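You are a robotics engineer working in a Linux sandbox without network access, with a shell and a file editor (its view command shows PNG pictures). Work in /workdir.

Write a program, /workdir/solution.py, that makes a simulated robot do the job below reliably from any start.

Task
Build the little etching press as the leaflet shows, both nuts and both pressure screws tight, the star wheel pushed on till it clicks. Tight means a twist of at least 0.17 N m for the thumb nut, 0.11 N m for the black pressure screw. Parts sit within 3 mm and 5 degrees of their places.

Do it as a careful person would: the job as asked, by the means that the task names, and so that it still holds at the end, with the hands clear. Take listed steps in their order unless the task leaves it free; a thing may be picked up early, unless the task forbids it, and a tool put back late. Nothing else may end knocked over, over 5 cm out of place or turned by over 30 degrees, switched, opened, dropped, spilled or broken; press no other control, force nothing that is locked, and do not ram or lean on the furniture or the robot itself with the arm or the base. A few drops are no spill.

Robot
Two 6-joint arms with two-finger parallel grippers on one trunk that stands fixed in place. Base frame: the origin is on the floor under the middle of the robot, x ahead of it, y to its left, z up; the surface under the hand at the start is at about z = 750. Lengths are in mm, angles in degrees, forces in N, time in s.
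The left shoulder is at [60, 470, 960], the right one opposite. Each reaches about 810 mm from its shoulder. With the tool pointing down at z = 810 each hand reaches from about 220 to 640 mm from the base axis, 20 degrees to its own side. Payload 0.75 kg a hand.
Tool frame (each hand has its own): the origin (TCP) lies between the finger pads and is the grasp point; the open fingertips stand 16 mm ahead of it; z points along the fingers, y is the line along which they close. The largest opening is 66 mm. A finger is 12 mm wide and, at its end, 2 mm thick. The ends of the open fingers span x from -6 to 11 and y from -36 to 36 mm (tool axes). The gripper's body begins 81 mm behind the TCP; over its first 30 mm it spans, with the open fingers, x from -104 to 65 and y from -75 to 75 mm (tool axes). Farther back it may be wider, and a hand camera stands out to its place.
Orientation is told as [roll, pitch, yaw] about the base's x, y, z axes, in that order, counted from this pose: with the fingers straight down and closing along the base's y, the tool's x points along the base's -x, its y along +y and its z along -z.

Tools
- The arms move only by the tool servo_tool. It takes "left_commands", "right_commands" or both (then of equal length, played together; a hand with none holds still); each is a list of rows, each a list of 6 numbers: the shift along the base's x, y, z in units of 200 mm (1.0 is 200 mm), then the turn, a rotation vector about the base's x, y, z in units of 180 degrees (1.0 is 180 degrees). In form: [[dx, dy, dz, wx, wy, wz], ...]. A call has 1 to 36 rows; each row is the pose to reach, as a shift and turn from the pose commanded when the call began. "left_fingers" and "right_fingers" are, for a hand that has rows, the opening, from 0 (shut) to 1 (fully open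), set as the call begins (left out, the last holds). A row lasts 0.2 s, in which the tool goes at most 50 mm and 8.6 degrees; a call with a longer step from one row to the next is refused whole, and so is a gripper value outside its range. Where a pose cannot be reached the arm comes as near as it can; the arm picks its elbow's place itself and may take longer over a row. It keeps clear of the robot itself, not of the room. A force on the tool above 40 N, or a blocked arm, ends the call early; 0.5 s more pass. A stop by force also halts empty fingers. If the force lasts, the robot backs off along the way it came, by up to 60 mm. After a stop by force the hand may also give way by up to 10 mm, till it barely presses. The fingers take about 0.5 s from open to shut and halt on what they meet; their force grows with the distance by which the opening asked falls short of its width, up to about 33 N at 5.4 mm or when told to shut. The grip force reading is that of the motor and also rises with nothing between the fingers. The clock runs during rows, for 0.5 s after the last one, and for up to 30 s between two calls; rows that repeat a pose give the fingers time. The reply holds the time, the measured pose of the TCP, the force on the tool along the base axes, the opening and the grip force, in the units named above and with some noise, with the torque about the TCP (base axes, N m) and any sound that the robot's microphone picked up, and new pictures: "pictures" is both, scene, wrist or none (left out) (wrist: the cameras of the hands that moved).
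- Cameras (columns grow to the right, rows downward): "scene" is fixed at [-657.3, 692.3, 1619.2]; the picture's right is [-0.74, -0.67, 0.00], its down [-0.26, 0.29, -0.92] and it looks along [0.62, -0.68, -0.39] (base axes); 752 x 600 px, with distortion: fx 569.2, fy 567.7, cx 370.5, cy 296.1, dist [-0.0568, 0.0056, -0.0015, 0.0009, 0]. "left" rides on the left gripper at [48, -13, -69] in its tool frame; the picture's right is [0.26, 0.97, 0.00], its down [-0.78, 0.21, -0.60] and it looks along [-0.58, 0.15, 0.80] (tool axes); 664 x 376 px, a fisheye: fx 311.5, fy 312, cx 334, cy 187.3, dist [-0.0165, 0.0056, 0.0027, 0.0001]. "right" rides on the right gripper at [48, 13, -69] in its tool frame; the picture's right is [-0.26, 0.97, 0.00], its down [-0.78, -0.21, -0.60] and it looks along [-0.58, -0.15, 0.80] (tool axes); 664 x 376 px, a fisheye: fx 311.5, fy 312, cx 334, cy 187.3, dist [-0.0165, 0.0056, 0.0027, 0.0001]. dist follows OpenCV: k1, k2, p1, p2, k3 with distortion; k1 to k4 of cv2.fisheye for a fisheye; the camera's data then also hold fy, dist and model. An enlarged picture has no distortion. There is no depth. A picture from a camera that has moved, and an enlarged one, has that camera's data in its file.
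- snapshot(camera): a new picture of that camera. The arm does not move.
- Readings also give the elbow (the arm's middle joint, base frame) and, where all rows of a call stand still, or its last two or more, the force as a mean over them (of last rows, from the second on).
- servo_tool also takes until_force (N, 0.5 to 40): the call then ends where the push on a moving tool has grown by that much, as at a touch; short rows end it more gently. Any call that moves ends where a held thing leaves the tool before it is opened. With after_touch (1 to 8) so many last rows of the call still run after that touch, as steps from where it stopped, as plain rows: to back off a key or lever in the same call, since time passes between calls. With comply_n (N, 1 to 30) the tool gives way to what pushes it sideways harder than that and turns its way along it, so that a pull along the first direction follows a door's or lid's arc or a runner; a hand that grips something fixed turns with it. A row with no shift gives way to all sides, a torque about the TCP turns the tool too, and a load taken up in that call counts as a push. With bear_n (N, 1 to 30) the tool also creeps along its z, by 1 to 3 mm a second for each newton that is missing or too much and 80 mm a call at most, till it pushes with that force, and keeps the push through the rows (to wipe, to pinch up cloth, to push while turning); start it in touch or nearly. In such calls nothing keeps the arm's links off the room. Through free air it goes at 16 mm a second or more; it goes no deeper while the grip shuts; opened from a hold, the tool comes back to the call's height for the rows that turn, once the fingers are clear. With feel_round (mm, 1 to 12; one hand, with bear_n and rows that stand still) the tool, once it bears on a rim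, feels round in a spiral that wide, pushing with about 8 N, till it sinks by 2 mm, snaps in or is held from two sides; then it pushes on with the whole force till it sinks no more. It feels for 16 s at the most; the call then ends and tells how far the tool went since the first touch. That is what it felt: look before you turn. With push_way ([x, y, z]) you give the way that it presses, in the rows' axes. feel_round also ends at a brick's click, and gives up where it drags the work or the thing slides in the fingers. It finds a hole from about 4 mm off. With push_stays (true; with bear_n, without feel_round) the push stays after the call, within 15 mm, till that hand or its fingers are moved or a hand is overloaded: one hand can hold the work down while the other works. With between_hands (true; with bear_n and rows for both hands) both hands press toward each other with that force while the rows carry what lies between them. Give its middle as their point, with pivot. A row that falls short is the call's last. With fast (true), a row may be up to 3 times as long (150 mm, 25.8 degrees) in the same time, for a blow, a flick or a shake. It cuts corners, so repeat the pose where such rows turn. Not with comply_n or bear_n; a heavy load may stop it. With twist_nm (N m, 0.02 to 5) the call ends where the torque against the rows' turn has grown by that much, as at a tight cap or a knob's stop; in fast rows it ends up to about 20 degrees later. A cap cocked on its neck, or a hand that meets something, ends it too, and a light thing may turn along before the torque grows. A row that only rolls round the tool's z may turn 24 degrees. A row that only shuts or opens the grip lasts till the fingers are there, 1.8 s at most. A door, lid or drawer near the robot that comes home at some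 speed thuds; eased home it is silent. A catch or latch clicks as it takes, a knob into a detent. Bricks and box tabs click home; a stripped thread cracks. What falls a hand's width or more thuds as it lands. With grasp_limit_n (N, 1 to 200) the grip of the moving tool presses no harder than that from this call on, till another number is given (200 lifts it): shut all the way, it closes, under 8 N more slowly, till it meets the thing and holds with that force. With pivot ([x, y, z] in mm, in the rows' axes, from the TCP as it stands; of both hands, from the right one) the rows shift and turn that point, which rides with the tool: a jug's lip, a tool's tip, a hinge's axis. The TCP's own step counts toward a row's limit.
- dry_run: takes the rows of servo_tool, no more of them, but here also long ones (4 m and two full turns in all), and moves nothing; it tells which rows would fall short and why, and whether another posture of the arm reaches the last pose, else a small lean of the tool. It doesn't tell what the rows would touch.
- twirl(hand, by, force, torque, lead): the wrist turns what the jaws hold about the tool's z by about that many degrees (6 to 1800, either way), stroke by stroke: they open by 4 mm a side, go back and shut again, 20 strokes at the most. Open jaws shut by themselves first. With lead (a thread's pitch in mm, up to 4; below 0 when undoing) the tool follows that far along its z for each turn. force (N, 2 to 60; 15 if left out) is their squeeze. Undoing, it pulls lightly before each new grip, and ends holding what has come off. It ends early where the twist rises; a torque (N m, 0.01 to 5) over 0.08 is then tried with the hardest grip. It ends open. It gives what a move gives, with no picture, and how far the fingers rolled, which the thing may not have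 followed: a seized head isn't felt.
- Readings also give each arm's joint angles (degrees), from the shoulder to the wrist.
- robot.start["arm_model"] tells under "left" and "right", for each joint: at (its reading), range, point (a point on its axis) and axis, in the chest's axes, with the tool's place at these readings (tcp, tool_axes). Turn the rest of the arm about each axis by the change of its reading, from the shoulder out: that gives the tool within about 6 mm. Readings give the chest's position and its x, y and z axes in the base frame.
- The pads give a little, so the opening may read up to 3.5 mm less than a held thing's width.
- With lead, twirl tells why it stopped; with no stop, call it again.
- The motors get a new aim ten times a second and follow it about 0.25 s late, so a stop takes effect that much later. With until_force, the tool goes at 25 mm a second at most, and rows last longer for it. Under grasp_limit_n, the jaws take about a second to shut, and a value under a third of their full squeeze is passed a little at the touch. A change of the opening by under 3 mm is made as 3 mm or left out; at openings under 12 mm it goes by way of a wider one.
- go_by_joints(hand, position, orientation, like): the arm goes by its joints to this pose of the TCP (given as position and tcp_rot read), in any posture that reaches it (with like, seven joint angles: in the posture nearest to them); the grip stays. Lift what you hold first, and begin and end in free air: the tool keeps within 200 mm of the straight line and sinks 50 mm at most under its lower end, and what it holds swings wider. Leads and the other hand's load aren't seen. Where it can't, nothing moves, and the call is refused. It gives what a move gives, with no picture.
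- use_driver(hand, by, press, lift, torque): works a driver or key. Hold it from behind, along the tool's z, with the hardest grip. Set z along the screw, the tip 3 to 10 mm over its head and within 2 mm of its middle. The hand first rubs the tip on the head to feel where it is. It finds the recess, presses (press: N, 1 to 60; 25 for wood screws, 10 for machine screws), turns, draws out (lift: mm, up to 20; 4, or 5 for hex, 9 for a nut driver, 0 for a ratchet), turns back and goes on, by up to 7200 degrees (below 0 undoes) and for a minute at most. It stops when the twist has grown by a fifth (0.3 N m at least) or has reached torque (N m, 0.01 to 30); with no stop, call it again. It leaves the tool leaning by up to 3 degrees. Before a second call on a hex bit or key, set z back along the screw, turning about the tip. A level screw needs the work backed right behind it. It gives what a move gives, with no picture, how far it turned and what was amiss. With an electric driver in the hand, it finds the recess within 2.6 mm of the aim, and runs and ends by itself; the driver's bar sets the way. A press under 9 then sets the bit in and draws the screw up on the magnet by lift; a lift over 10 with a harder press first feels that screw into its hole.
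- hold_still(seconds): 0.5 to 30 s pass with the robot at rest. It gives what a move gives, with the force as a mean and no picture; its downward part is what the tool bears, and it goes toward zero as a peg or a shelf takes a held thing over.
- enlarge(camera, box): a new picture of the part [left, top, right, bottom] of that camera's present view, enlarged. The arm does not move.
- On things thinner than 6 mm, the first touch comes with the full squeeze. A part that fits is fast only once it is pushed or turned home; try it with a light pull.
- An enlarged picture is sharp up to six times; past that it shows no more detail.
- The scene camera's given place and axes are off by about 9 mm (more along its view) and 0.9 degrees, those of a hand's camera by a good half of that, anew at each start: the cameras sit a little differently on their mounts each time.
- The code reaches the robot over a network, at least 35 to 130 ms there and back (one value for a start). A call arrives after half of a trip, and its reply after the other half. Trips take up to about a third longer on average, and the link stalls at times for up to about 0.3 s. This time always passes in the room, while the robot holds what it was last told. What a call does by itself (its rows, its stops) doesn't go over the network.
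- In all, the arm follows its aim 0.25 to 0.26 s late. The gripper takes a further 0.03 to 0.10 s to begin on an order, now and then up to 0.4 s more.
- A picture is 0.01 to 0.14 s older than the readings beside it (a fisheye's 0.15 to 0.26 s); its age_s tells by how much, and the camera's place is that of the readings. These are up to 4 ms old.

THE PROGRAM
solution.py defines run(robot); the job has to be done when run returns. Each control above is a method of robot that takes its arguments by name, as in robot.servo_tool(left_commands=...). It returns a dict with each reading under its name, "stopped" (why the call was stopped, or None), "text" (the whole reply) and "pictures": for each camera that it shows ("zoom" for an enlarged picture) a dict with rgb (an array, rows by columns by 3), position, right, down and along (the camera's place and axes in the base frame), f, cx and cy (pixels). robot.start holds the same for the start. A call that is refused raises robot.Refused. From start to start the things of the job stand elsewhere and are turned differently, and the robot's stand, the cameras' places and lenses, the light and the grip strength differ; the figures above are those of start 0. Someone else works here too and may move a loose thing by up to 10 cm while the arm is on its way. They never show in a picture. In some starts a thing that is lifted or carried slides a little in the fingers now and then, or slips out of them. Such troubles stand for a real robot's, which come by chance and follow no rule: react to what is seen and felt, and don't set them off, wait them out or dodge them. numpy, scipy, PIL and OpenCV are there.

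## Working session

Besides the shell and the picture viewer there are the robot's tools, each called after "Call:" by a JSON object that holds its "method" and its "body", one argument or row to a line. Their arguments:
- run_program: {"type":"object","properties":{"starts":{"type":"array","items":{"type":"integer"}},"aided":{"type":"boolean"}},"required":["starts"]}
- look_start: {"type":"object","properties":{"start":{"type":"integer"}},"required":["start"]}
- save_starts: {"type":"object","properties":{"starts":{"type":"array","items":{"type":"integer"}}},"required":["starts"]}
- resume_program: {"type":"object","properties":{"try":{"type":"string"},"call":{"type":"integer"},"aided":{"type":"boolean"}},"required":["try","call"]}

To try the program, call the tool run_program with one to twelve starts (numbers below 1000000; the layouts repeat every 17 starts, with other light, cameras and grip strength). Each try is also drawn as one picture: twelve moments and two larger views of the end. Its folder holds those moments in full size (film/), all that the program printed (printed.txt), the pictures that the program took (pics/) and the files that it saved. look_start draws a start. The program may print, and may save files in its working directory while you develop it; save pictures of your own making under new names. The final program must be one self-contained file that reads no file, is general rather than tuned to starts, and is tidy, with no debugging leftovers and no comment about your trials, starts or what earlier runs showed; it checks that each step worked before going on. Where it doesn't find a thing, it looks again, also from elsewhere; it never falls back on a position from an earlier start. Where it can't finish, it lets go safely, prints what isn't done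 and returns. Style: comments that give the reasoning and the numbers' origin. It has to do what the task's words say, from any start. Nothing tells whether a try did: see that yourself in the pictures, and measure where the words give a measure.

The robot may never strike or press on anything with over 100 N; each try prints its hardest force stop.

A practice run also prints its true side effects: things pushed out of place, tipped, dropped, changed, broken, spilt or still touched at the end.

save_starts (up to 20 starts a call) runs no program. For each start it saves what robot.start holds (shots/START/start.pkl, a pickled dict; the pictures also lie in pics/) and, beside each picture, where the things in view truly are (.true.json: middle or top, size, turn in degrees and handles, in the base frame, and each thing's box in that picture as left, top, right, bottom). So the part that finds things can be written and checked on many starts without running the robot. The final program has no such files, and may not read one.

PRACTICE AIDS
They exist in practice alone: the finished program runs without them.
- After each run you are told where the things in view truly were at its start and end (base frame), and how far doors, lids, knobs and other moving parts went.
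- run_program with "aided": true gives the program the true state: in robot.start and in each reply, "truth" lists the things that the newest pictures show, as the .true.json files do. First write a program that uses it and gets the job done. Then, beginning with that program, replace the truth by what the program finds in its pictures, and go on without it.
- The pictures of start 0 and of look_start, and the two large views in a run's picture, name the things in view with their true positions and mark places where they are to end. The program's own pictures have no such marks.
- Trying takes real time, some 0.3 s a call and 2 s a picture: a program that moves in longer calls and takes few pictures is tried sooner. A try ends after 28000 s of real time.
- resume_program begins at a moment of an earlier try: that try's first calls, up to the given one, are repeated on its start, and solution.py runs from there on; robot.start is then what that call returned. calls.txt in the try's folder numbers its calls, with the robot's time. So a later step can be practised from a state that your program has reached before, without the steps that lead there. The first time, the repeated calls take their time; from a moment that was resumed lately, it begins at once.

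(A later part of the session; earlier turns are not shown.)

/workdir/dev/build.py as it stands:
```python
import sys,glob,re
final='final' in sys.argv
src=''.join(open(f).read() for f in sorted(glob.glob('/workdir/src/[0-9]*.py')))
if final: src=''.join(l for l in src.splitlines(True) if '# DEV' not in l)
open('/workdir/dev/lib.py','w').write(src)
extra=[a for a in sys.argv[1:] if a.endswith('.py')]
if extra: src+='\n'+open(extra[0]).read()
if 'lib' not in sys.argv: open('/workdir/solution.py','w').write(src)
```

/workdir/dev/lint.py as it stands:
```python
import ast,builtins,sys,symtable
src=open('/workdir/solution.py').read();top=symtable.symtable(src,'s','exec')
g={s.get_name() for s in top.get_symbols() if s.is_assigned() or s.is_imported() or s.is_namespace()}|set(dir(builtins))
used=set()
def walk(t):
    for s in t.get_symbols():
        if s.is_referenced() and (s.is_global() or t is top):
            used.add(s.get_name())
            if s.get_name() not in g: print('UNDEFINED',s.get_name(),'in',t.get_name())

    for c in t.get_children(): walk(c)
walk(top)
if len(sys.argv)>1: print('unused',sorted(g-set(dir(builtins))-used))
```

```bash
cd /workdir/dev; python build.py final; python lint.py u; cd ..; awk 'length>120' solution.py | wc -l; grep -n -i -E "DEV|note\(|keep\(|truth|devaid|open\(|pickle" solution.py; python -c "import solution; print('ok')"; rm -rf src_070; cp -r src src_070; wc -l solution.py; diff solution.py runs/069_start261/solution.py | head -60
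```

```text
unused ['run']
0
338:    doubt holds the standard deviations of the expected pose (shift of its middle, turn), along `axes`.
ok
2580 solution.py
1355d1354
<         self.stands = []        # (shape, pose) of what the kit's parts lay on when they were first seen
1365,1371c1364,1365
<         return Site([*self.solids(without), *self.fixtures, *self.stands, *also])
< 
<     def correct_stand(self, part):
<         """A new sight of a part is also one of its stand, unless the part has been moved off it."""
<         for i, (shape, T) in enumerate(self.stands):
<             if shape is part.kind.stand and part.untouched and length((part.T - T)[:3, 3]) < 12:
<                 self.stands[i] = shape, part.T
---
>         stands = [(p.kind.stand, p.T) for p in self.parts if p.kind.raised and p.untouched]
>         return Site([*self.solids(without), *self.fixtures, *stands, *also])
1467c1461
<         part.untouched = part.kind not in self.tumbled
---
>         part.untouched = part.kind not in self.tumbled      # what has fallen has no stand under it
1469d1462
<         self.correct_stand(part)
1511d1503
<         self.stands = [(p.kind.stand, p.T) for p in self.parts if p.kind.raised]
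1527,1531c1519
<         """Forgets what is doubtful round the part: the stands of other kinds, whose models are generous,
<         and sights of a kind of which more were seen than there are."""
<         corners = at(part.T, part.kind.shape.corners)
<         self.stands = [(shape, T) for shape, T in self.stands
<                        if shape is part.kind.stand or not shape.holds(at(inv(T), corners), 15).any()]
---
>         """Where more of a kind were seen than there are, one sight is false. Forgets those round the part."""
1599,1601c1587,1589
<         if culprit is arm:      # the posture may have been at fault, or the spot
<             far, turned = length(T[:, :3, 3] - failed[:3, 3]) / 40, length(T[:, :3, :3] - failed[:3, :3]).sum(-1)
<             sums += 4 * np.exp(-(far + turned) ** 2) + np.exp(-far ** 2) * (places.home is None)
---
>         if culprit is arm:
>             apart = length(T[:, :3, 3] - failed[:3, 3]) / 40 + length(T[:, :3, :3] - failed[:3, :3]).sum(-1)
>             sums += 4 * np.exp(-apart ** 2)
1741d1728
<     bench.correct_stand(part)
1849a1837,1838
>     if part.untouched and kind.raised:
>         bench.fixtures.append((kind.stand, part.T))
```

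Call:
{"method": "run_program", "body": {
  "starts": [273,274,275,284,285,287,288,289,290,293,294,298]
}}

```text
start 273: the program ran to its end; ended at 3143 s after 1784 calls; force stops 0; side effects: none; picture: runs/070_start273/film.png
truly, at the start (base frame, mm): short bearing block middle [370.0, 195.0, 766.0], turned -117.0 degrees; tall bearing block middle [418.0, -37.0, 773.0], turned -103.0 degrees; guide roller middle [480.0, 340.0, 775.0], turned -90.0 degrees; short bearing block middle [549.0, 464.0, 766.0], turned -176.0 degrees; tall bearing block middle [404.0, -283.0, 773.0], turned -76.0 degrees; guide roller middle [480.0, 405.0, 775.0], turned -90.0 degrees; lower roller middle [485.0, 250.0, 782.0], turned -90.0 degrees; long-shafted roller middle [484.0, -150.0, 782.0], turned -90.0 degrees; little press bed middle [610.0, 330.0, 773.0], turned -90.0 degrees; felt pad middle [385.0, 50.0, 772.0], turned -90.0 degrees; crosshead middle [500.0, -245.0, 773.0], turned -90.0 degrees; thumb nut middle [442.0, 46.0, 767.0], turned 15.0 degrees; thumb nut middle [353.0, -42.0, 767.0], turned -89.0 degrees; black pressure screw middle [383.0, -128.0, 774.0], turned -119.0 degrees; black pressure screw middle [670.0, -284.0, 774.0], turned 73.0 degrees; little star wheel middle [612.0, -195.0, 778.0], turned -90.0 degrees
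truly, at the end (base frame, mm): tall bearing block middle [598.0, 48.0, 852.0], turned 90.0 degrees; guide roller middle [560.0, 119.0, 799.0], turned -90.0 degrees; tall bearing block middle [520.0, 48.0, 852.0], turned 90.0 degrees; guide roller middle [558.0, -25.0, 799.0], turned 90.0 degrees; lower roller middle [557.0, 47.0, 792.0], turned 90.0 degrees; long-shafted roller middle [550.0, 48.0, 835.0], turned -90.0 degrees; little press bed middle [559.0, 46.0, 811.0], turned -90.0 degrees; felt pad middle [559.0, 48.0, 818.0], turned -90.0 degrees; crosshead middle [558.0, 47.0, 873.0], turned 90.0 degrees; thumb nut middle [520.0, 69.0, 884.0], turned 18.0 degrees; thumb nut middle [597.0, 26.0, 884.0], turned -13.0 degrees; black pressure screw middle [519.0, 47.0, 891.0], turned 173.0 degrees; black pressure screw middle [597.0, 47.0, 891.0], turned 61.0 degrees; little star wheel middle [491.0, 48.0, 835.0], turned -90.0 degrees
The press is built.

start 274: the program ran to its end; ended at 2638 s after 1347 calls; force stops 0; side effects: none; picture: runs/070_start274/film.png
truly, at the start (base frame, mm): short bearing block middle [323.0, 189.0, 766.0], turned -3.0 degrees; tall bearing block middle [245.0, -200.0, 773.0], turned 62.0 degrees; guide roller middle [380.0, 390.0, 775.0], turned -90.0 degrees; short bearing block middle [294.0, 376.0, 766.0], turned 104.0 degrees; tall bearing block middle [265.0, 14.0, 773.0], turned 177.0 degrees; guide roller middle [380.0, 455.0, 775.0], turned -90.0 degrees; lower roller middle [385.0, 300.0, 782.0], turned -90.0 degrees; long-shafted roller middle [384.0, -100.0, 782.0], turned -90.0 degrees; little press bed middle [510.0, 380.0, 773.0], turned -90.0 degrees; felt pad middle [285.0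, 100.0, 772.0], turned -90.0 degrees; crosshead middle [400.0, -195.0, 773.0], turned -90.0 degrees; thumb nut middle [250.0, -266.0, 767.0], turned -4.0 degrees; thumb nut middle [294.0, -56.0, 767.0], turned 1.0 degrees; black pressure screw middle [334.0, -253.0, 774.0], turned 146.0 degrees; black pressure screw middle [503.0, -316.0, 774.0], turned -135.0 degrees; little star wheel middle [583.0, -173.0, 771.0], turned 0.0 degrees
truly, at the end (base frame, mm): tall bearing block middle [417.0, 100.0, 852.0], turned -90.0 degrees; short bearing block middle [496.0, 99.0, 782.0], turned -90.0 degrees; tall bearing block middle [495.0, 100.0, 852.0], turned 90.0 degrees; guide roller middle [457.0, 171.0, 799.0], turned -90.0 degrees; lower roller middle [456.0, 99.0, 792.0], turned 90.0 degrees; long-shafted roller middle [446.0, 100.0, 835.0], turned -90.0 degrees; little press bed middle [456.0, 99.0, 811.0], turned 90.0 degrees; felt pad middle [457.0, 99.0, 818.0], turned 90.0 degrees; crosshead middle [456.0, 100.0, 873.0], turned 90.0 degrees; thumb nut middle [418.0, 121.0, 884.0], turned -43.0 degrees; thumb nut middle [495.0, 79.0, 884.0], turned 0.0 degrees; black pressure screw middle [495.0, 100.0, 891.0], turned -100.0 degrees; black pressure screw middle [417.0, 100.0, 891.0], turned -61.0 degrees; little star wheel middle [388.0, 99.0, 835.0], turned -90.0 degrees
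The press is built.

start 275: the program ran to its end; ended at 2304 s after 1238 calls; force stops 0; side effects: none; picture: runs/070_start275/film.png
truly, at the start (base frame, mm): short bearing block middle [386.0, 51.0, 766.0], turned -38.0 degrees; tall bearing block middle [402.0, -533.0, 763.0], turned -4.0 degrees; guide roller middle [380.0, 190.0, 775.0], turned -90.0 degrees; short bearing block middle [303.0, 241.0, 766.0], turned 135.0 degrees; tall bearing block middle [262.0, -461.0, 773.0], turned -70.0 degrees; guide roller middle [380.0, 255.0, 775.0], turned -90.0 degrees; lower roller middle [385.0, 100.0, 782.0], turned -90.0 degrees; long-shafted roller middle [384.0, -300.0, 782.0], turned -90.0 degrees; little press bed middle [510.0, 180.0, 773.0], turned -90.0 degrees; felt pad middle [285.0, -100.0, 772.0], turned -90.0 degrees; crosshead middle [400.0, -395.0, 773.0], turned -90.0 degrees; thumb nut middle [242.0, -226.0, 767.0], turned 60.0 degrees; thumb nut middle [291.0, -191.0, 767.0], turned -103.0 degrees; black pressure screw middle [413.0, -487.0, 775.0], turned 117.0 degrees; black pressure screw middle [536.0, -251.0, 775.0], turned -16.0 degrees; little star wheel middle [583.0, -412.0, 771.0], turned 7.0 degrees
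truly, at the end (base frame, mm): guide roller middle [457.0, -27.0, 799.0], turned -90.0 degrees; short bearing block middle [496.0, -99.0, 782.0], turned 90.0 degrees; tall bearing block middle [418.0, -99.0, 852.0], turned -90.0 degrees; guide roller middle [457.0, -171.0, 799.0], turned -90.0 degrees; lower roller middle [458.0, -99.0, 792.0], turned 90.0 degrees; long-shafted roller middle [448.0, -99.0, 835.0], turned -90.0 degrees; little press bed middle [458.0, -98.0, 811.0], turned -90.0 degrees; felt pad middle [458.0, -99.0, 818.0], turned 90.0 degrees; crosshead middle [457.0, -98.0, 873.0], turned 90.0 degrees; thumb nut middle [418.0, -78.0, 884.0], turned 50.0 degrees; thumb nut middle [496.0, -120.0, 884.0], turned -42.0 degrees; black pressure screw middle [496.0, -98.0, 891.0], turned -174.0 degrees; black pressure screw middle [418.0, -98.0, 891.0], turned -87.0 degrees; little star wheel middle [389.0, -99.0, 835.0], turned 90.0 degrees; blue t-shirt middle [442.0, 691.0, 760.0], its own corners (two of the hem, then the upper outer ends) [[242.0, 842.0, 752.0], [265.0, 530.0, 752.0], [555.0, 479.0, 754.0], [539.0, 864.0, 751.0]], the middle of its top edge [550.0, 691.0, 752.0], 56% lying open
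The press is built.

start 284: the program ran to its end; ended at 2384 s after 1312 calls; force stops 0; side effects: none; picture: runs/070_start284/film.png
truly, at the start (base frame, mm): short bearing block middle [259.0, 266.0, 766.0], turned -32.0 degrees; tall bearing block middle [383.0, -142.0, 773.0], turned -178.0 degrees; guide roller middle [380.0, 390.0, 775.0], turned -90.0 degrees; short bearing block middle [428.0, 503.0, 766.0], turned -149.0 degrees; tall bearing block middle [295.0, -17.0, 773.0], turned -90.0 degrees; guide roller middle [380.0, 455.0, 775.0], turned -90.0 degrees; lower roller middle [385.0, 300.0, 782.0], turned -90.0 degrees; long-shafted roller middle [384.0, -100.0, 782.0], turned -90.0 degrees; little press bed middle [510.0, 380.0, 773.0], turned -90.0 degrees; felt pad middle [285.0, 100.0, 772.0], turned -90.0 degrees; crosshead middle [400.0, -195.0, 773.0], turned -90.0 degrees; thumb nut middle [328.0, -267.0, 767.0], turned 27.0 degrees; thumb nut middle [266.0, -276.0, 767.0], turned -47.0 degrees; black pressure screw middle [273.0, -169.0, 774.0], turned 42.0 degrees; black pressure screw middle [484.0, -282.0, 774.0], turned 42.0 degrees; little star wheel middle [512.0, -145.0, 778.0], turned -90.0 degrees
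truly, at the end (base frame, mm): short bearing block middle [419.0, 98.0, 782.0], turned 90.0 degrees; tall bearing block middle [418.0, 99.0, 852.0], turned -90.0 degrees; guide roller middle [458.0, 170.0, 799.0], turned -90.0 degrees; tall bearing block middle [496.0, 98.0, 852.0], turned 90.0 degrees; guide roller middle [457.0, 26.0, 799.0], turned 90.0 degrees; lower roller middle [459.0, 98.0, 792.0], turned -90.0 degrees; long-shafted roller middle [448.0, 99.0, 835.0], turned -90.0 degrees; little press bed middle [457.0, 98.0, 811.0], turned -90.0 degrees; felt pad middle [458.0, 99.0, 818.0], turned 90.0 degrees; crosshead middle [456.0, 98.0, 873.0], turned -90.0 degrees; thumb nut middle [496.0, 77.0, 884.0], turned -107.0 degrees; thumb nut middle [418.0, 120.0, 884.0], turned -134.0 degrees; black pressure screw middle [495.0, 98.0, 891.0], turned -121.0 degrees; black pressure screw middle [417.0, 98.0, 891.0], turned -110.0 degrees; little star wheel middle [390.0, 98.0, 835.0], turned -89.0 degrees
The press is built.

start 285: the program ran to its end; ended at 2345 s after 1251 calls; force stops 0; side effects: none; picture: runs/070_start285/film.png
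truly, at the start (base frame, mm): short bearing block middle [356.0, 99.0, 766.0], turned -47.0 degrees; tall bearing block middle [355.0, -355.0, 759.0], turned -164.0 degrees; guide roller middle [380.0, 390.0, 775.0], turned -90.0 degrees; short bearing block middle [249.0, 331.0, 766.0], turned 11.0 degrees; tall bearing block middle [325.0, -216.0, 773.0], turned -71.0 degrees; guide roller middle [380.0, 455.0, 775.0], turned -90.0 degrees; lower roller middle [385.0, 300.0, 782.0], turned -90.0 degrees; long-shafted roller middle [384.0, -100.0, 782.0], turned -90.0 degrees; little press bed middle [510.0, 380.0, 773.0], turned -90.0 degrees; felt pad middle [285.0, 100.0, 772.0], turned -90.0 degrees; crosshead middle [400.0, -195.0, 773.0], turned -90.0 degrees; thumb nut middle [270.0, -239.0, 767.0], turned 82.0 degrees; thumb nut middle [276.0, -330.0, 759.0], turned 136.0 degrees; black pressure screw middle [301.0, -143.0, 774.0], turned -69.0 degrees; black pressure screw middle [506.0, -243.0, 774.0], turned 0.0 degrees; little star wheel middle [512.0, -145.0, 778.0], turned -90.0 degrees
truly, at the end (base frame, mm): tall bearing block middle [417.0, 99.0, 852.0], turned -90.0 degrees; guide roller middle [456.0, 27.0, 799.0], turned 90.0 degrees; short bearing block middle [417.0, 99.0, 782.0], turned -90.0 degrees; tall bearing block middle [495.0, 99.0, 852.0], turned -90.0 degrees; guide roller middle [456.0, 171.0, 799.0], turned -90.0 degrees; lower roller middle [456.0, 99.0, 792.0], turned 90.0 degrees; long-shafted roller middle [447.0, 99.0, 835.0], turned -90.0 degrees; little press bed middle [456.0, 98.0, 811.0], turned 90.0 degrees; felt pad middle [456.0, 100.0, 818.0], turned 90.0 degrees; crosshead middle [456.0, 99.0, 873.0],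 turned -90.0 degrees; thumb nut middle [417.0, 120.0, 884.0], turned -173.0 degrees; thumb nut middle [495.0, 78.0, 884.0], turned -131.0 degrees; black pressure screw middle [495.0, 99.0, 891.0], turned 68.0 degrees; black pressure screw middle [417.0, 99.0, 891.0], turned -159.0 degrees; little star wheel middle [389.0, 99.0, 835.0], turned -90.0 degrees
The press is built.

start 287: the program ran to its end; ended at 2502 s after 1376 calls; force stops 0; side effects: none; picture: runs/070_start287/film.png
truly, at the start (base frame, mm): short bearing block middle [389.0, 239.0, 766.0], turned 1.0 degrees; tall bearing block middle [320.0, -311.0, 773.0], turned 104.0 degrees; guide roller middle [380.0, 390.0, 775.0], turned -90.0 degrees; short bearing block middle [266.0, 384.0, 766.0], turned -52.0 degrees; tall bearing block middle [363.0, 40.0, 773.0], turned 10.0 degrees; guide roller middle [380.0, 455.0, 775.0], turned -90.0 degrees; lower roller middle [385.0, 300.0, 782.0], turned -90.0 degrees; long-shafted roller middle [385.0, -100.0, 782.0], turned -90.0 degrees; little press bed middle [510.0, 380.0, 773.0], turned -90.0 degrees; felt pad middle [285.0, 100.0, 772.0], turned -90.0 degrees; crosshead middle [400.0, -195.0, 773.0], turned -90.0 degrees; thumb nut middle [423.0, -264.0, 767.0], turned -116.0 degrees; thumb nut middle [245.0, -167.0, 767.0], turned 97.0 degrees; black pressure screw middle [314.0, -263.0, 774.0], turned -56.0 degrees; black pressure screw middle [489.0, -57.0, 774.0], turned 18.0 degrees; little star wheel middle [566.0, -259.0, 778.0], turned -107.0 degrees
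truly, at the end (base frame, mm): short bearing block middle [496.0, 100.0, 782.0], turned 90.0 degrees; tall bearing block middle [417.0, 100.0, 852.0], turned 90.0 degrees; guide roller middle [458.0, 172.0, 799.0], turned -90.0 degrees; short bearing block middle [418.0, 100.0, 782.0], turned -90.0 degrees; tall bearing block middle [495.0, 100.0, 852.0], turned -90.0 degrees; guide roller middle [455.0, 28.0, 799.0], turned 90.0 degrees; lower roller middle [457.0, 100.0, 792.0], turned 90.0 degrees; long-shafted roller middle [447.0, 100.0, 835.0], turned -90.0 degrees; little press bed middle [456.0, 99.0, 811.0], turned 90.0 degrees; felt pad middle [458.0, 99.0, 818.0], turned -89.0 degrees; crosshead middle [456.0, 101.0, 873.0], turned 90.0 degrees; thumb nut middle [418.0, 121.0, 884.0], turned -12.0 degrees; thumb nut middle [496.0, 79.0, 884.0], turned 127.0 degrees; black pressure screw middle [417.0, 101.0, 891.0], turned -140.0 degrees; black pressure screw middle [495.0, 101.0, 891.0], turned -156.0 degrees; little star wheel middle [388.0, 100.0, 835.0], turned 90.0 degrees
The press is built.

start 288: the program ran to its end; ended at 35 s after 26 calls; force stops 0; side effects: none; picture: runs/070_start288/film.png
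truly, at the start (base frame, mm): short bearing block middle [346.0, 129.0, 766.0], turned 123.0 degrees; tall bearing block middle [428.0, -400.0, 773.0], turned -147.0 degrees; guide roller middle [480.0, 290.0, 775.0], turned -90.0 degrees; short bearing block middle [361.0, 351.0, 766.0], turned -115.0 degrees; tall bearing block middle [347.0, -415.0, 772.0], turned 87.0 degrees; guide roller middle [480.0, 355.0, 775.0], turned -90.0 degrees; lower roller middle [485.0, 200.0, 782.0], turned -90.0 degrees; long-shafted roller middle [484.0, -200.0, 782.0], turned -90.0 degrees; little press bed middle [610.0, 280.0, 773.0], turned -90.0 degrees; felt pad middle [385.0, 0.0, 772.0], turned -90.0 degrees; crosshead middle [500.0, -295.0, 773.0], turned -90.0 degrees; thumb nut middle [374.0, -272.0, 767.0], turned -117.0 degrees; thumb nut middle [613.0, -430.0, 759.0], turned 102.0 degrees; black pressure screw middle [345.0, -316.0, 774.0], turned 83.0 degrees; black pressure screw middle [576.0, -362.0, 774.0], turned 32.0 degrees; little star wheel middle [666.0, -335.0, 778.0], turned 89.0 degrees
truly, at the end (base frame, mm): short bearing block middle [346.0, 129.0, 766.0], turned 123.0 degrees; tall bearing block middle [428.0, -400.0, 773.0], turned -147.0 degrees; guide roller middle [480.0, 290.0, 775.0], turned -90.0 degrees; short bearing block middle [361.0, 351.0, 766.0], turned -115.0 degrees; tall bearing block middle [347.0, -415.0, 772.0], turned 87.0 degrees; guide roller middle [480.0, 355.0, 775.0], turned -90.0 degrees; lower roller middle [485.0, 200.0, 782.0], turned -90.0 degrees; long-shafted roller middle [484.0, -200.0, 782.0], turned -90.0 degrees; little press bed middle [610.0, 280.0, 773.0], turned -90.0 degrees; felt pad middle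 [385.0, 0.0, 772.0], turned -90.0 degrees; crosshead middle [500.0, -295.0, 773.0], turned -90.0 degrees; thumb nut middle [374.0, -272.0, 767.0], turned -117.0 degrees; black pressure screw middle [345.0, -316.0, 774.0], turned 83.0 degrees; black pressure screw middle [576.0, -362.0, 774.0], turned 32.0 degrees; little star wheel middle [666.0, -335.0, 778.0], turned 89.0 degrees; blue t-shirt middle [542.0, 791.0, 760.0], its own corners (two of the hem, then the upper outer ends) [[342.0, 941.0, 752.0], [365.0, 630.0, 752.0], [655.0, 579.0, 754.0], [639.0, 964.0, 751.0]], the middle of its top edge [650.0, 791.0, 752.0], 56% lying open
Stopped, as the right hand cannot find the press frame. Not done: securing the screws, far short block, near short block, lower roller, right guide roller, left guide roller, bed, felt, long-shafted roller, far tall block, near tall block, crosshead, far thumb nut, near thumb nut, look at bed and felt, far pressure screw, near pressure screw, star wheel, last look at bed and felt

start 289: the program ran to its end; ended at 2692 s after 1596 calls; force stops 0; side effects: none; picture: runs/070_start289/film.png
truly, at the start (base frame, mm): short bearing block middle [449.0, 49.0, 766.0], turned -59.0 degrees; tall bearing block middle [352.0, 3.0, 773.0], turned 55.0 degrees; guide roller middle [480.0, 190.0, 775.0], turned -90.0 degrees; short bearing block middle [378.0, 246.0, 766.0], turned 168.0 degrees; tall bearing block middle [437.0, -532.0, 763.0], turned 170.0 degrees; guide roller middle [480.0, 255.0, 775.0], turned -90.0 degrees; lower roller middle [485.0, 100.0, 782.0], turned -90.0 degrees; long-shafted roller middle [484.0, -300.0, 782.0], turned -90.0 degrees; little press bed middle [610.0, 180.0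, 773.0], turned -90.0 degrees; felt pad middle [385.0, -100.0, 772.0], turned -90.0 degrees; crosshead middle [500.0, -395.0, 773.0], turned -90.0 degrees; thumb nut middle [363.0, -420.0, 767.0], turned 47.0 degrees; thumb nut middle [365.0, -319.0, 767.0], turned 104.0 degrees; black pressure screw middle [417.0, -415.0, 774.0], turned 58.0 degrees; black pressure screw middle [594.0, -508.0, 774.0], turned 44.0 degrees; little star wheel middle [612.0, -345.0, 778.0], turned -90.0 degrees
truly, at the end (base frame, mm): short bearing block middle [595.0, -99.0, 782.0], turned -90.0 degrees; tall bearing block middle [518.0, -99.0, 852.0], turned 90.0 degrees; guide roller middle [555.0, -27.0, 799.0], turned -90.0 degrees; short bearing block middle [517.0, -100.0, 782.0], turned 90.0 degrees; tall bearing block middle [596.0, -99.0, 852.0], turned 90.0 degrees; guide roller middle [555.0, -171.0, 799.0], turned -90.0 degrees; lower roller middle [555.0, -99.0, 792.0], turned -90.0 degrees; long-shafted roller middle [547.0, -99.0, 835.0], turned -90.0 degrees; little press bed middle [555.0, -98.0, 811.0], turned -90.0 degrees; felt pad middle [557.0, -99.0, 818.0], turned -91.0 degrees; crosshead middle [556.0, -100.0, 873.0], turned 90.0 degrees; thumb nut middle [595.0, -120.0, 884.0], turned 71.0 degrees; thumb nut middle [517.0, -78.0, 884.0], turned 134.0 degrees; black pressure screw middle [595.0, -100.0, 891.0], turned 171.0 degrees; black pressure screw middle [517.0, -100.0, 891.0], turned 174.0 degrees; little star wheel middle [489.0, -99.0, 835.0], turned -60.0 degrees
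The press is built.

start 290: the program ran to its end; ended at 3161 s after 1965 calls; force stops 0; side effects: none; picture: runs/070_start290/film.png
truly, at the start (base frame, mm): short bearing block middle [370.0, 195.0, 766.0], turned -117.0 degrees; tall bearing block middle [418.0, -37.0, 773.0], turned -103.0 degrees; guide roller middle [480.0, 340.0, 775.0], turned -90.0 degrees; short bearing block middle [549.0, 464.0, 766.0], turned -176.0 degrees; tall bearing block middle [404.0, -283.0, 773.0], turned -76.0 degrees; guide roller middle [480.0, 405.0, 775.0], turned -90.0 degrees; lower roller middle [485.0, 250.0, 782.0], turned -90.0 degrees; long-shafted roller middle [484.0, -150.0, 782.0], turned -90.0 degrees; little press bed middle [610.0, 330.0, 773.0], turned -90.0 degrees; felt pad middle [385.0, 50.0, 772.0], turned -90.0 degrees; crosshead middle [500.0, -245.0, 773.0], turned -90.0 degrees; thumb nut middle [442.0, 46.0, 767.0], turned 15.0 degrees; thumb nut middle [353.0, -42.0, 767.0], turned -89.0 degrees; black pressure screw middle [383.0, -128.0, 774.0], turned -119.0 degrees; black pressure screw middle [670.0, -284.0, 774.0], turned 73.0 degrees; little star wheel middle [612.0, -195.0, 778.0], turned -90.0 degrees
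truly, at the end (base frame, mm): tall bearing block middle [598.0, 48.0, 852.0], turned -90.0 degrees; guide roller middle [558.0, 120.0, 799.0], turned 90.0 degrees; tall bearing block middle [520.0, 48.0, 852.0], turned 90.0 degrees; lower roller middle [559.0, 48.0, 792.0], turned 90.0 degrees; long-shafted roller middle [549.0, 48.0, 835.0], turned -90.0 degrees; little press bed middle [558.0, 48.0, 811.0], turned -92.0 degrees; felt pad middle [560.0, 49.0, 818.0], turned -92.0 degrees; crosshead middle [558.0, 48.0, 873.0], turned 91.0 degrees; thumb nut middle [520.0, 69.0, 884.0], turned -49.0 degrees; thumb nut middle [598.0, 27.0, 884.0], turned -50.0 degrees; black pressure screw middle [519.0, 48.0, 891.0], turned -167.0 degrees; black pressure screw middle [597.0, 49.0, 891.0], turned 58.0 degrees; little star wheel middle [491.0, 48.0, 835.0], turned 90.0 degrees
The press is built.

start 293: the program ran to its end; ended at 2421 s after 1265 calls; force stops 0; side effects: none; picture: runs/070_start293/film.png
truly, at the start (base frame, mm): short bearing block middle [316.0, -9.0, 766.0], turned 178.0 degrees; tall bearing block middle [307.0, -431.0, 773.0], turned 56.0 degrees; guide roller middle [430.0, 140.0, 775.0], turned -90.0 degrees; short bearing block middle [418.0, 288.0, 756.0], turned 82.0 degrees; tall bearing block middle [404.0, -174.0, 773.0], turned 118.0 degrees; guide roller middle [430.0, 205.0, 775.0], turned -90.0 degrees; lower roller middle [435.0, 50.0, 782.0], turned -90.0 degrees; long-shafted roller middle [434.0, -350.0, 782.0], turned -90.0 degrees; little press bed middle [560.0, 130.0, 773.0], turned -90.0 degrees; felt pad middle [335.0, -150.0, 772.0], turned -90.0 degrees; crosshead middle [450.0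, -445.0, 773.0], turned -90.0 degrees; thumb nut middle [383.0, -278.0, 767.0], turned 75.0 degrees; thumb nut middle [306.0, -507.0, 767.0], turned -109.0 degrees; black pressure screw middle [277.0, -574.0, 764.0], turned -144.0 degrees; black pressure screw middle [482.0, -561.0, 766.0], turned -158.0 degrees; little star wheel middle [562.0, -395.0, 778.0], turned -90.0 degrees
truly, at the end (base frame, mm): guide roller middle [506.0, -221.0, 799.0], turned 90.0 degrees; short bearing block middle [468.0, -149.0, 782.0], turned 90.0 degrees; tall bearing block middle [468.0, -149.0, 852.0], turned -90.0 degrees; guide roller middle [505.0, -77.0, 799.0], turned 90.0 degrees; lower roller middle [508.0, -149.0, 792.0], turned -90.0 degrees; long-shafted roller middle [498.0, -149.0, 835.0], turned -90.0 degrees; little press bed middle [506.0, -149.0, 811.0], turned -90.0 degrees; felt pad middle [507.0, -148.0, 818.0], turned -90.0 degrees; crosshead middle [506.0, -149.0, 873.0], turned -90.0 degrees; thumb nut middle [545.0, -171.0, 884.0], turned 61.0 degrees; thumb nut middle [467.0, -128.0, 884.0], turned -77.0 degrees; black pressure screw middle [467.0, -149.0, 891.0], turned -76.0 degrees; black pressure screw middle [545.0, -149.0, 891.0], turned 175.0 degrees; little star wheel middle [439.0, -149.0, 835.0], turned 90.0 degrees; blue t-shirt middle [492.0, 641.0, 760.0], its own corners (two of the hem, then the upper outer ends) [[292.0, 791.0, 752.0], [315.0, 480.0, 752.0], [605.0, 429.0, 754.0], [589.0, 814.0, 751.0]], the middle of its top edge [600.0, 641.0, 752.0], 56% lying open
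The press is built.

start 294: the program ran to its end; ended at 2809 s after 1745 calls; force stops 0; side effects: none; picture: runs/070_start294/film.png
truly, at the start (base frame, mm): short bearing block middle [343.0, 143.0, 766.0], turned -9.0 degrees; tall bearing block middle [365.0, -444.0, 759.0], turned 39.0 degrees; guide roller middle [480.0, 290.0, 775.0], turned -90.0 degrees; short bearing block middle [371.0, 341.0, 766.0], turned -78.0 degrees; tall bearing block middle [469.0, -155.0, 773.0], turned 23.0 degrees; guide roller middle [480.0, 355.0, 775.0], turned -90.0 degrees; lower roller middle [485.0, 200.0, 782.0], turned -90.0 degrees; long-shafted roller middle [484.0, -200.0, 782.0], turned -90.0 degrees; little press bed middle [610.0, 280.0, 773.0], turned -90.0 degrees; felt pad middle [385.0, 0.0, 772.0], turned -90.0 degrees; crosshead middle [500.0, -295.0, 773.0], turned -90.0 degrees; thumb nut middle [458.0, -397.0, 767.0], turned 167.0 degrees; thumb nut middle [441.0, -110.0, 767.0], turned 156.0 degrees; black pressure screw middle [625.0, -423.0, 774.0], turned -124.0 degrees; black pressure screw middle [575.0, -150.0, 774.0], turned -91.0 degrees; little star wheel middle [632.0, -332.0, 778.0], turned -178.0 degrees
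truly, at the end (base frame, mm): guide roller middle [561.0, 70.0, 799.0], turned -92.0 degrees; short bearing block middle [521.0, 0.0, 782.0], turned -92.0 degrees; tall bearing block middle [521.0, 0.0, 852.0], turned 88.0 degrees; guide roller middle [556.0, -74.0, 799.0], turned -92.0 degrees; lower roller middle [560.0, -2.0, 792.0], turned -92.0 degrees; long-shafted roller middle [551.0, -1.0, 835.0], turned -92.0 degrees; little press bed middle [559.0, -1.0, 811.0], turned -91.0 degrees; felt pad middle [559.0, -3.0, 818.0], turned -92.0 degrees; crosshead middle [559.0, -3.0, 873.0], turned -92.0 degrees; thumb nut middle [521.0, 21.0, 884.0], turned -80.0 degrees; thumb nut middle [598.0, -24.0, 884.0], turned -179.0 degrees; black pressure screw middle [598.0, -4.0, 891.0], turned -152.0 degrees; black pressure screw middle [520.0, -1.0, 891.0], turned 163.0 degrees; little star wheel middle [492.0, 1.0, 835.0], turned -92.0 degrees; blue t-shirt middle [542.0, 791.0, 760.0], its own corners (two of the hem, then the upper outer ends) [[342.0, 941.0, 752.0], [365.0, 630.0, 752.0], [655.0, 579.0, 754.0], [639.0, 964.0, 751.0]], the middle of its top edge [650.0, 791.0, 752.0], 56% lying open
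The press is built.

start 298: the program ran to its end; ended at 2573 s after 1403 calls; force stops 0; side effects: none; picture: runs/070_start298/film.png
truly, at the start (base frame, mm): short bearing block middle [414.0, 277.0, 766.0], turned 147.0 degrees; tall bearing block middle [327.0, 32.0, 773.0], turned -133.0 degrees; guide roller middle [430.0, 440.0, 775.0], turned -90.0 degrees; short bearing block middle [468.0, 542.0, 766.0], turned -141.0 degrees; tall bearing block middle [287.0, 232.0, 772.0], turned -179.0 degrees; guide roller middle [430.0, 505.0, 775.0], turned -90.0 degrees; lower roller middle [435.0, 350.0, 782.0], turned -90.0 degrees; long-shafted roller middle [434.0, -50.0, 782.0], turned -90.0 degrees; little press bed middle [560.0, 430.0, 773.0], turned -90.0 degrees; felt pad middle [335.0, 150.0, 772.0], turned -90.0 degrees; crosshead middle [450.0, -145.0, 773.0], turned -90.0 degrees; thumb nut middle [385.0, 48.0, 767.0], turned -178.0 degrees; thumb nut middle [329.0, -282.0, 762.0], turned 178.0 degrees; black pressure screw middle [315.0, -155.0, 774.0], turned -71.0 degrees; black pressure screw middle [710.0, -212.0, 760.0], turned -72.0 degrees; little star wheel middle [562.0, -95.0, 778.0], turned -90.0 degrees
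truly, at the end (base frame, mm): short bearing block middle [468.0, 149.0, 782.0], turned -90.0 degrees; tall bearing block middle [468.0, 149.0, 852.0], turned 90.0 degrees; guide roller middle [506.0, 77.0, 799.0], turned 90.0 degrees; guide roller middle [508.0, 221.0, 799.0], turned -90.0 degrees; lower roller middle [509.0, 148.0, 792.0], turned -90.0 degrees; long-shafted roller middle [498.0, 149.0, 835.0], turned -90.0 degrees; little press bed middle [507.0, 149.0, 811.0], turned 90.0 degrees; felt pad middle [507.0, 149.0, 818.0], turned 91.0 degrees; crosshead middle [506.0, 148.0, 873.0], turned -90.0 degrees; thumb nut middle [546.0, 128.0, 884.0], turned 76.0 degrees; thumb nut middle [468.0, 170.0, 884.0], turned -16.0 degrees; black pressure screw middle [545.0, 148.0, 891.0], turned -171.0 degrees; black pressure screw middle [467.0, 148.0, 891.0], turned -138.0 degrees; little star wheel middle [440.0, 150.0, 835.0], turned -98.0 degrees
The press is built.
```

```bash
cd /workdir; cat src/55_bearings.py; cat runs/070_start288/calls.txt | cut -c1-160; ls runs/070_start288 runs/070_start288/pics
```

```text
# ---------------------------------------------------------------------------------------------
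# Finding the frame, and calibrating an arm on it.
# ---------------------------------------------------------------------------------------------
def green_patches(picture):
    """The middles of green patches on the table that are large enough for the frame, largest first."""
    mask = cv2.morphologyEx(picture.colour('green').astype(np.uint8), cv2.MORPH_OPEN, np.ones((5, 5)))
    _, _, stats, centres = cv2.connectedComponentsWithStats(mask)
    spots = picture.on_plane(centres[1:], 30)
    areas = stats[1:, 4] * (length(spots - picture.camera[:3, 3]) / picture.f[0]) ** 2
    return [spots[i] for i in np.argsort(-areas) if areas[i] > 4000 and length(spots[i] - picture.camera[:3, 3]) < 750]


def match_frame(picture, poses, within):
    """The fit of the frame that starts from one of these poses, if there is a sure one."""
    fits = []
    for T in [poses[0], *slide(FRAME, poses, picture, within)[1][:5]]:
        for span in (4, 10):
            fit = Fit(FRAME, T, picture, [20, 20, 20, 6, 6, 6], span)
            fits.append(Fit(FRAME, fit.T, picture, [20, 20, 20, 6, 6, 6], 2.5))
        best = max(fits, key=lambda fit: fit.score)
        if best.score > .72:
            break
    note('frame', len(poses), [round(float(f.score), 2) for f in fits], best.count, as_step(best.T))  # DEV
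    return best if best.score > .62 and best.count > 500 else None


def find_frame(arm, site):
    """Looks for the frame and makes it the origin of this arm's world."""
    random = np.random.default_rng(0)
    for y in (0, 200, -200, 0, 350, -350):
        spot = np.array([0, y, 30.])
        for _ in range(3):
            q = views(arm, site, spot, (300, 380), 40, 1500)
            q = q[at(arm.tool(q), arm.skin)[..., 0].max(1) < max(spot[0], -50) + 70]     # short of the leaflet
            if not travel_to_best(arm, site, q, angle(arm.camera(q)[:, :3, 0], Y) / 20):
                break
            picture = arm.snapshot()
            patches = green_patches(picture)
            if not patches:
                break
            spot = patches[0]
            # The hand may be tilted by several degrees; the nameplate faces the robot more or less.
            poses = pose(spot) @ step(random.normal(size=(200, 6)) * [0, 0, 10, 4, 4, 10]) @ pose(-30 * Z)
            fit = match_frame(picture, poses, 40)
            if fit:
                yaw = np.degrees(np.arctan2(fit.T[1, 0], fit.T[0, 0]))
                move = inv(pose(fit.T[:3, 3] * [1, 1, 0]) @ turn(Z, yaw * (abs(yaw) > 12)))
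                arm.told_foot, picture.camera, fit.T = move @ arm.told_foot, move @ picture.camera, move @ fit.T
                arm.calibrate(picture, fit)
                return
    raise Trouble(f'the {arm.name} hand cannot find the press frame')


def calibrate(arm, site):
    """Looks at the frame from the postures that tell most about the arm's errors. Nine such sights
    leave about 0.3 mm of doubt."""
    random = np.random.default_rng(0)
    noise = np.diag(np.square([.2, .2, .3, .08, .08, .06]))
    grey = np.array(grid(range(-130, 101, 15), range(-170, 171, 15), [BOARD_TOP]))     # the board tells the cast
    tried, casts = [arm.q], []
    while len(arm.sights) < 9 and len(tried) < 20:
        rough = len(arm.sights) < 3
        q = views(arm, site, FRAME.middle - 15 * Z, (290, 400) if rough else (215, 380), 42, 2000)
        q = q[at(arm.tool(q), np.vstack([arm.skin, FINGERTIP]))[..., 2].min(1) > (185 if rough else 145)]
        J = arm.camera_slopes(q)
        gain = np.linalg.slogdet(np.eye(6) + J @ arm.doubt @ np.swapaxes(J, 1, 2) @ np.linalg.inv(noise))[1]
        again = np.exp(-effort(q[:, None], np.array(tried)) ** 2).sum(1)
        moved = len(q) and travel_to_best(arm, site, q, 5 * again - 2.5 * gain / (gain.std() + 1e-9))
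        tried.append(arm.q)
        if moved:
            picture = arm.zoom(FRAME.middle - 15 * Z, 125)
            J = arm.camera_slopes(picture.q[None])[0]
            guesses = np.vstack([np.zeros(6), random.multivariate_normal(np.zeros(6), J @ arm.doubt @ J.T, 80)])
            fit = match_frame(picture, step(guesses), abs(guesses).max())
            if fit:
                arm.calibrate(picture, fit)
                uv = picture.pixels(grey[~FRAME.hides(grey, picture.camera[:3, 3])])
                casts += list(picture.sample(picture.blurred(2), uv[picture.shows(uv)]) + 1)
    if len(arm.sights) < 6:
        raise Trouble(f'the {arm.name} hand sees the frame too seldom to be calibrated')
    arm.skin = hand_skin(arm.told_mount[:3, 3], arm.mount()[:3, 3])
    arm.cast = np.median(casts / np.mean(casts, 1, keepdims=True), 0)
1 1.0 s go_by_joints
2 1.2 s dry_run
3 4.5 s servo_tool
4 5.3 s go_by_joints
5 5.5 s dry_run
6 8.3 s servo_tool
7 8.5 s snapshot
8 8.7 s dry_run
9 11.3 s servo_tool
10 11.4 s snapshot
11 11.7 s dry_run
12 14.9 s servo_tool
13 15.0 s snapshot
14 15.2 s dry_run
15 18.2 s servo_tool
16 18.4 s snapshot
17 18.6 s dry_run
18 22.1 s servo_tool
19 22.2 s snapshot
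20 22.6 s dry_run
21 27.2 s servo_tool
22 27.4 s snapshot
23 27.6 s dry_run
24 30.9 s servo_tool
25 31.2 s dry_run
26 34.6 s servo_tool
runs/070_start288:
calls.txt
film
film.png
pics
printed.txt
solution.py

runs/070_start288/pics:
000_left.json
000_left.png
000_right.json
000_right.png
000_scene.json
000_scene.png
008_right.json
008_right.png
012_right.json
012_right.png
015_right.json
015_right.png
019_right.json
019_right.png
022_right.json
022_right.png
026_right.json
026_right.png
```

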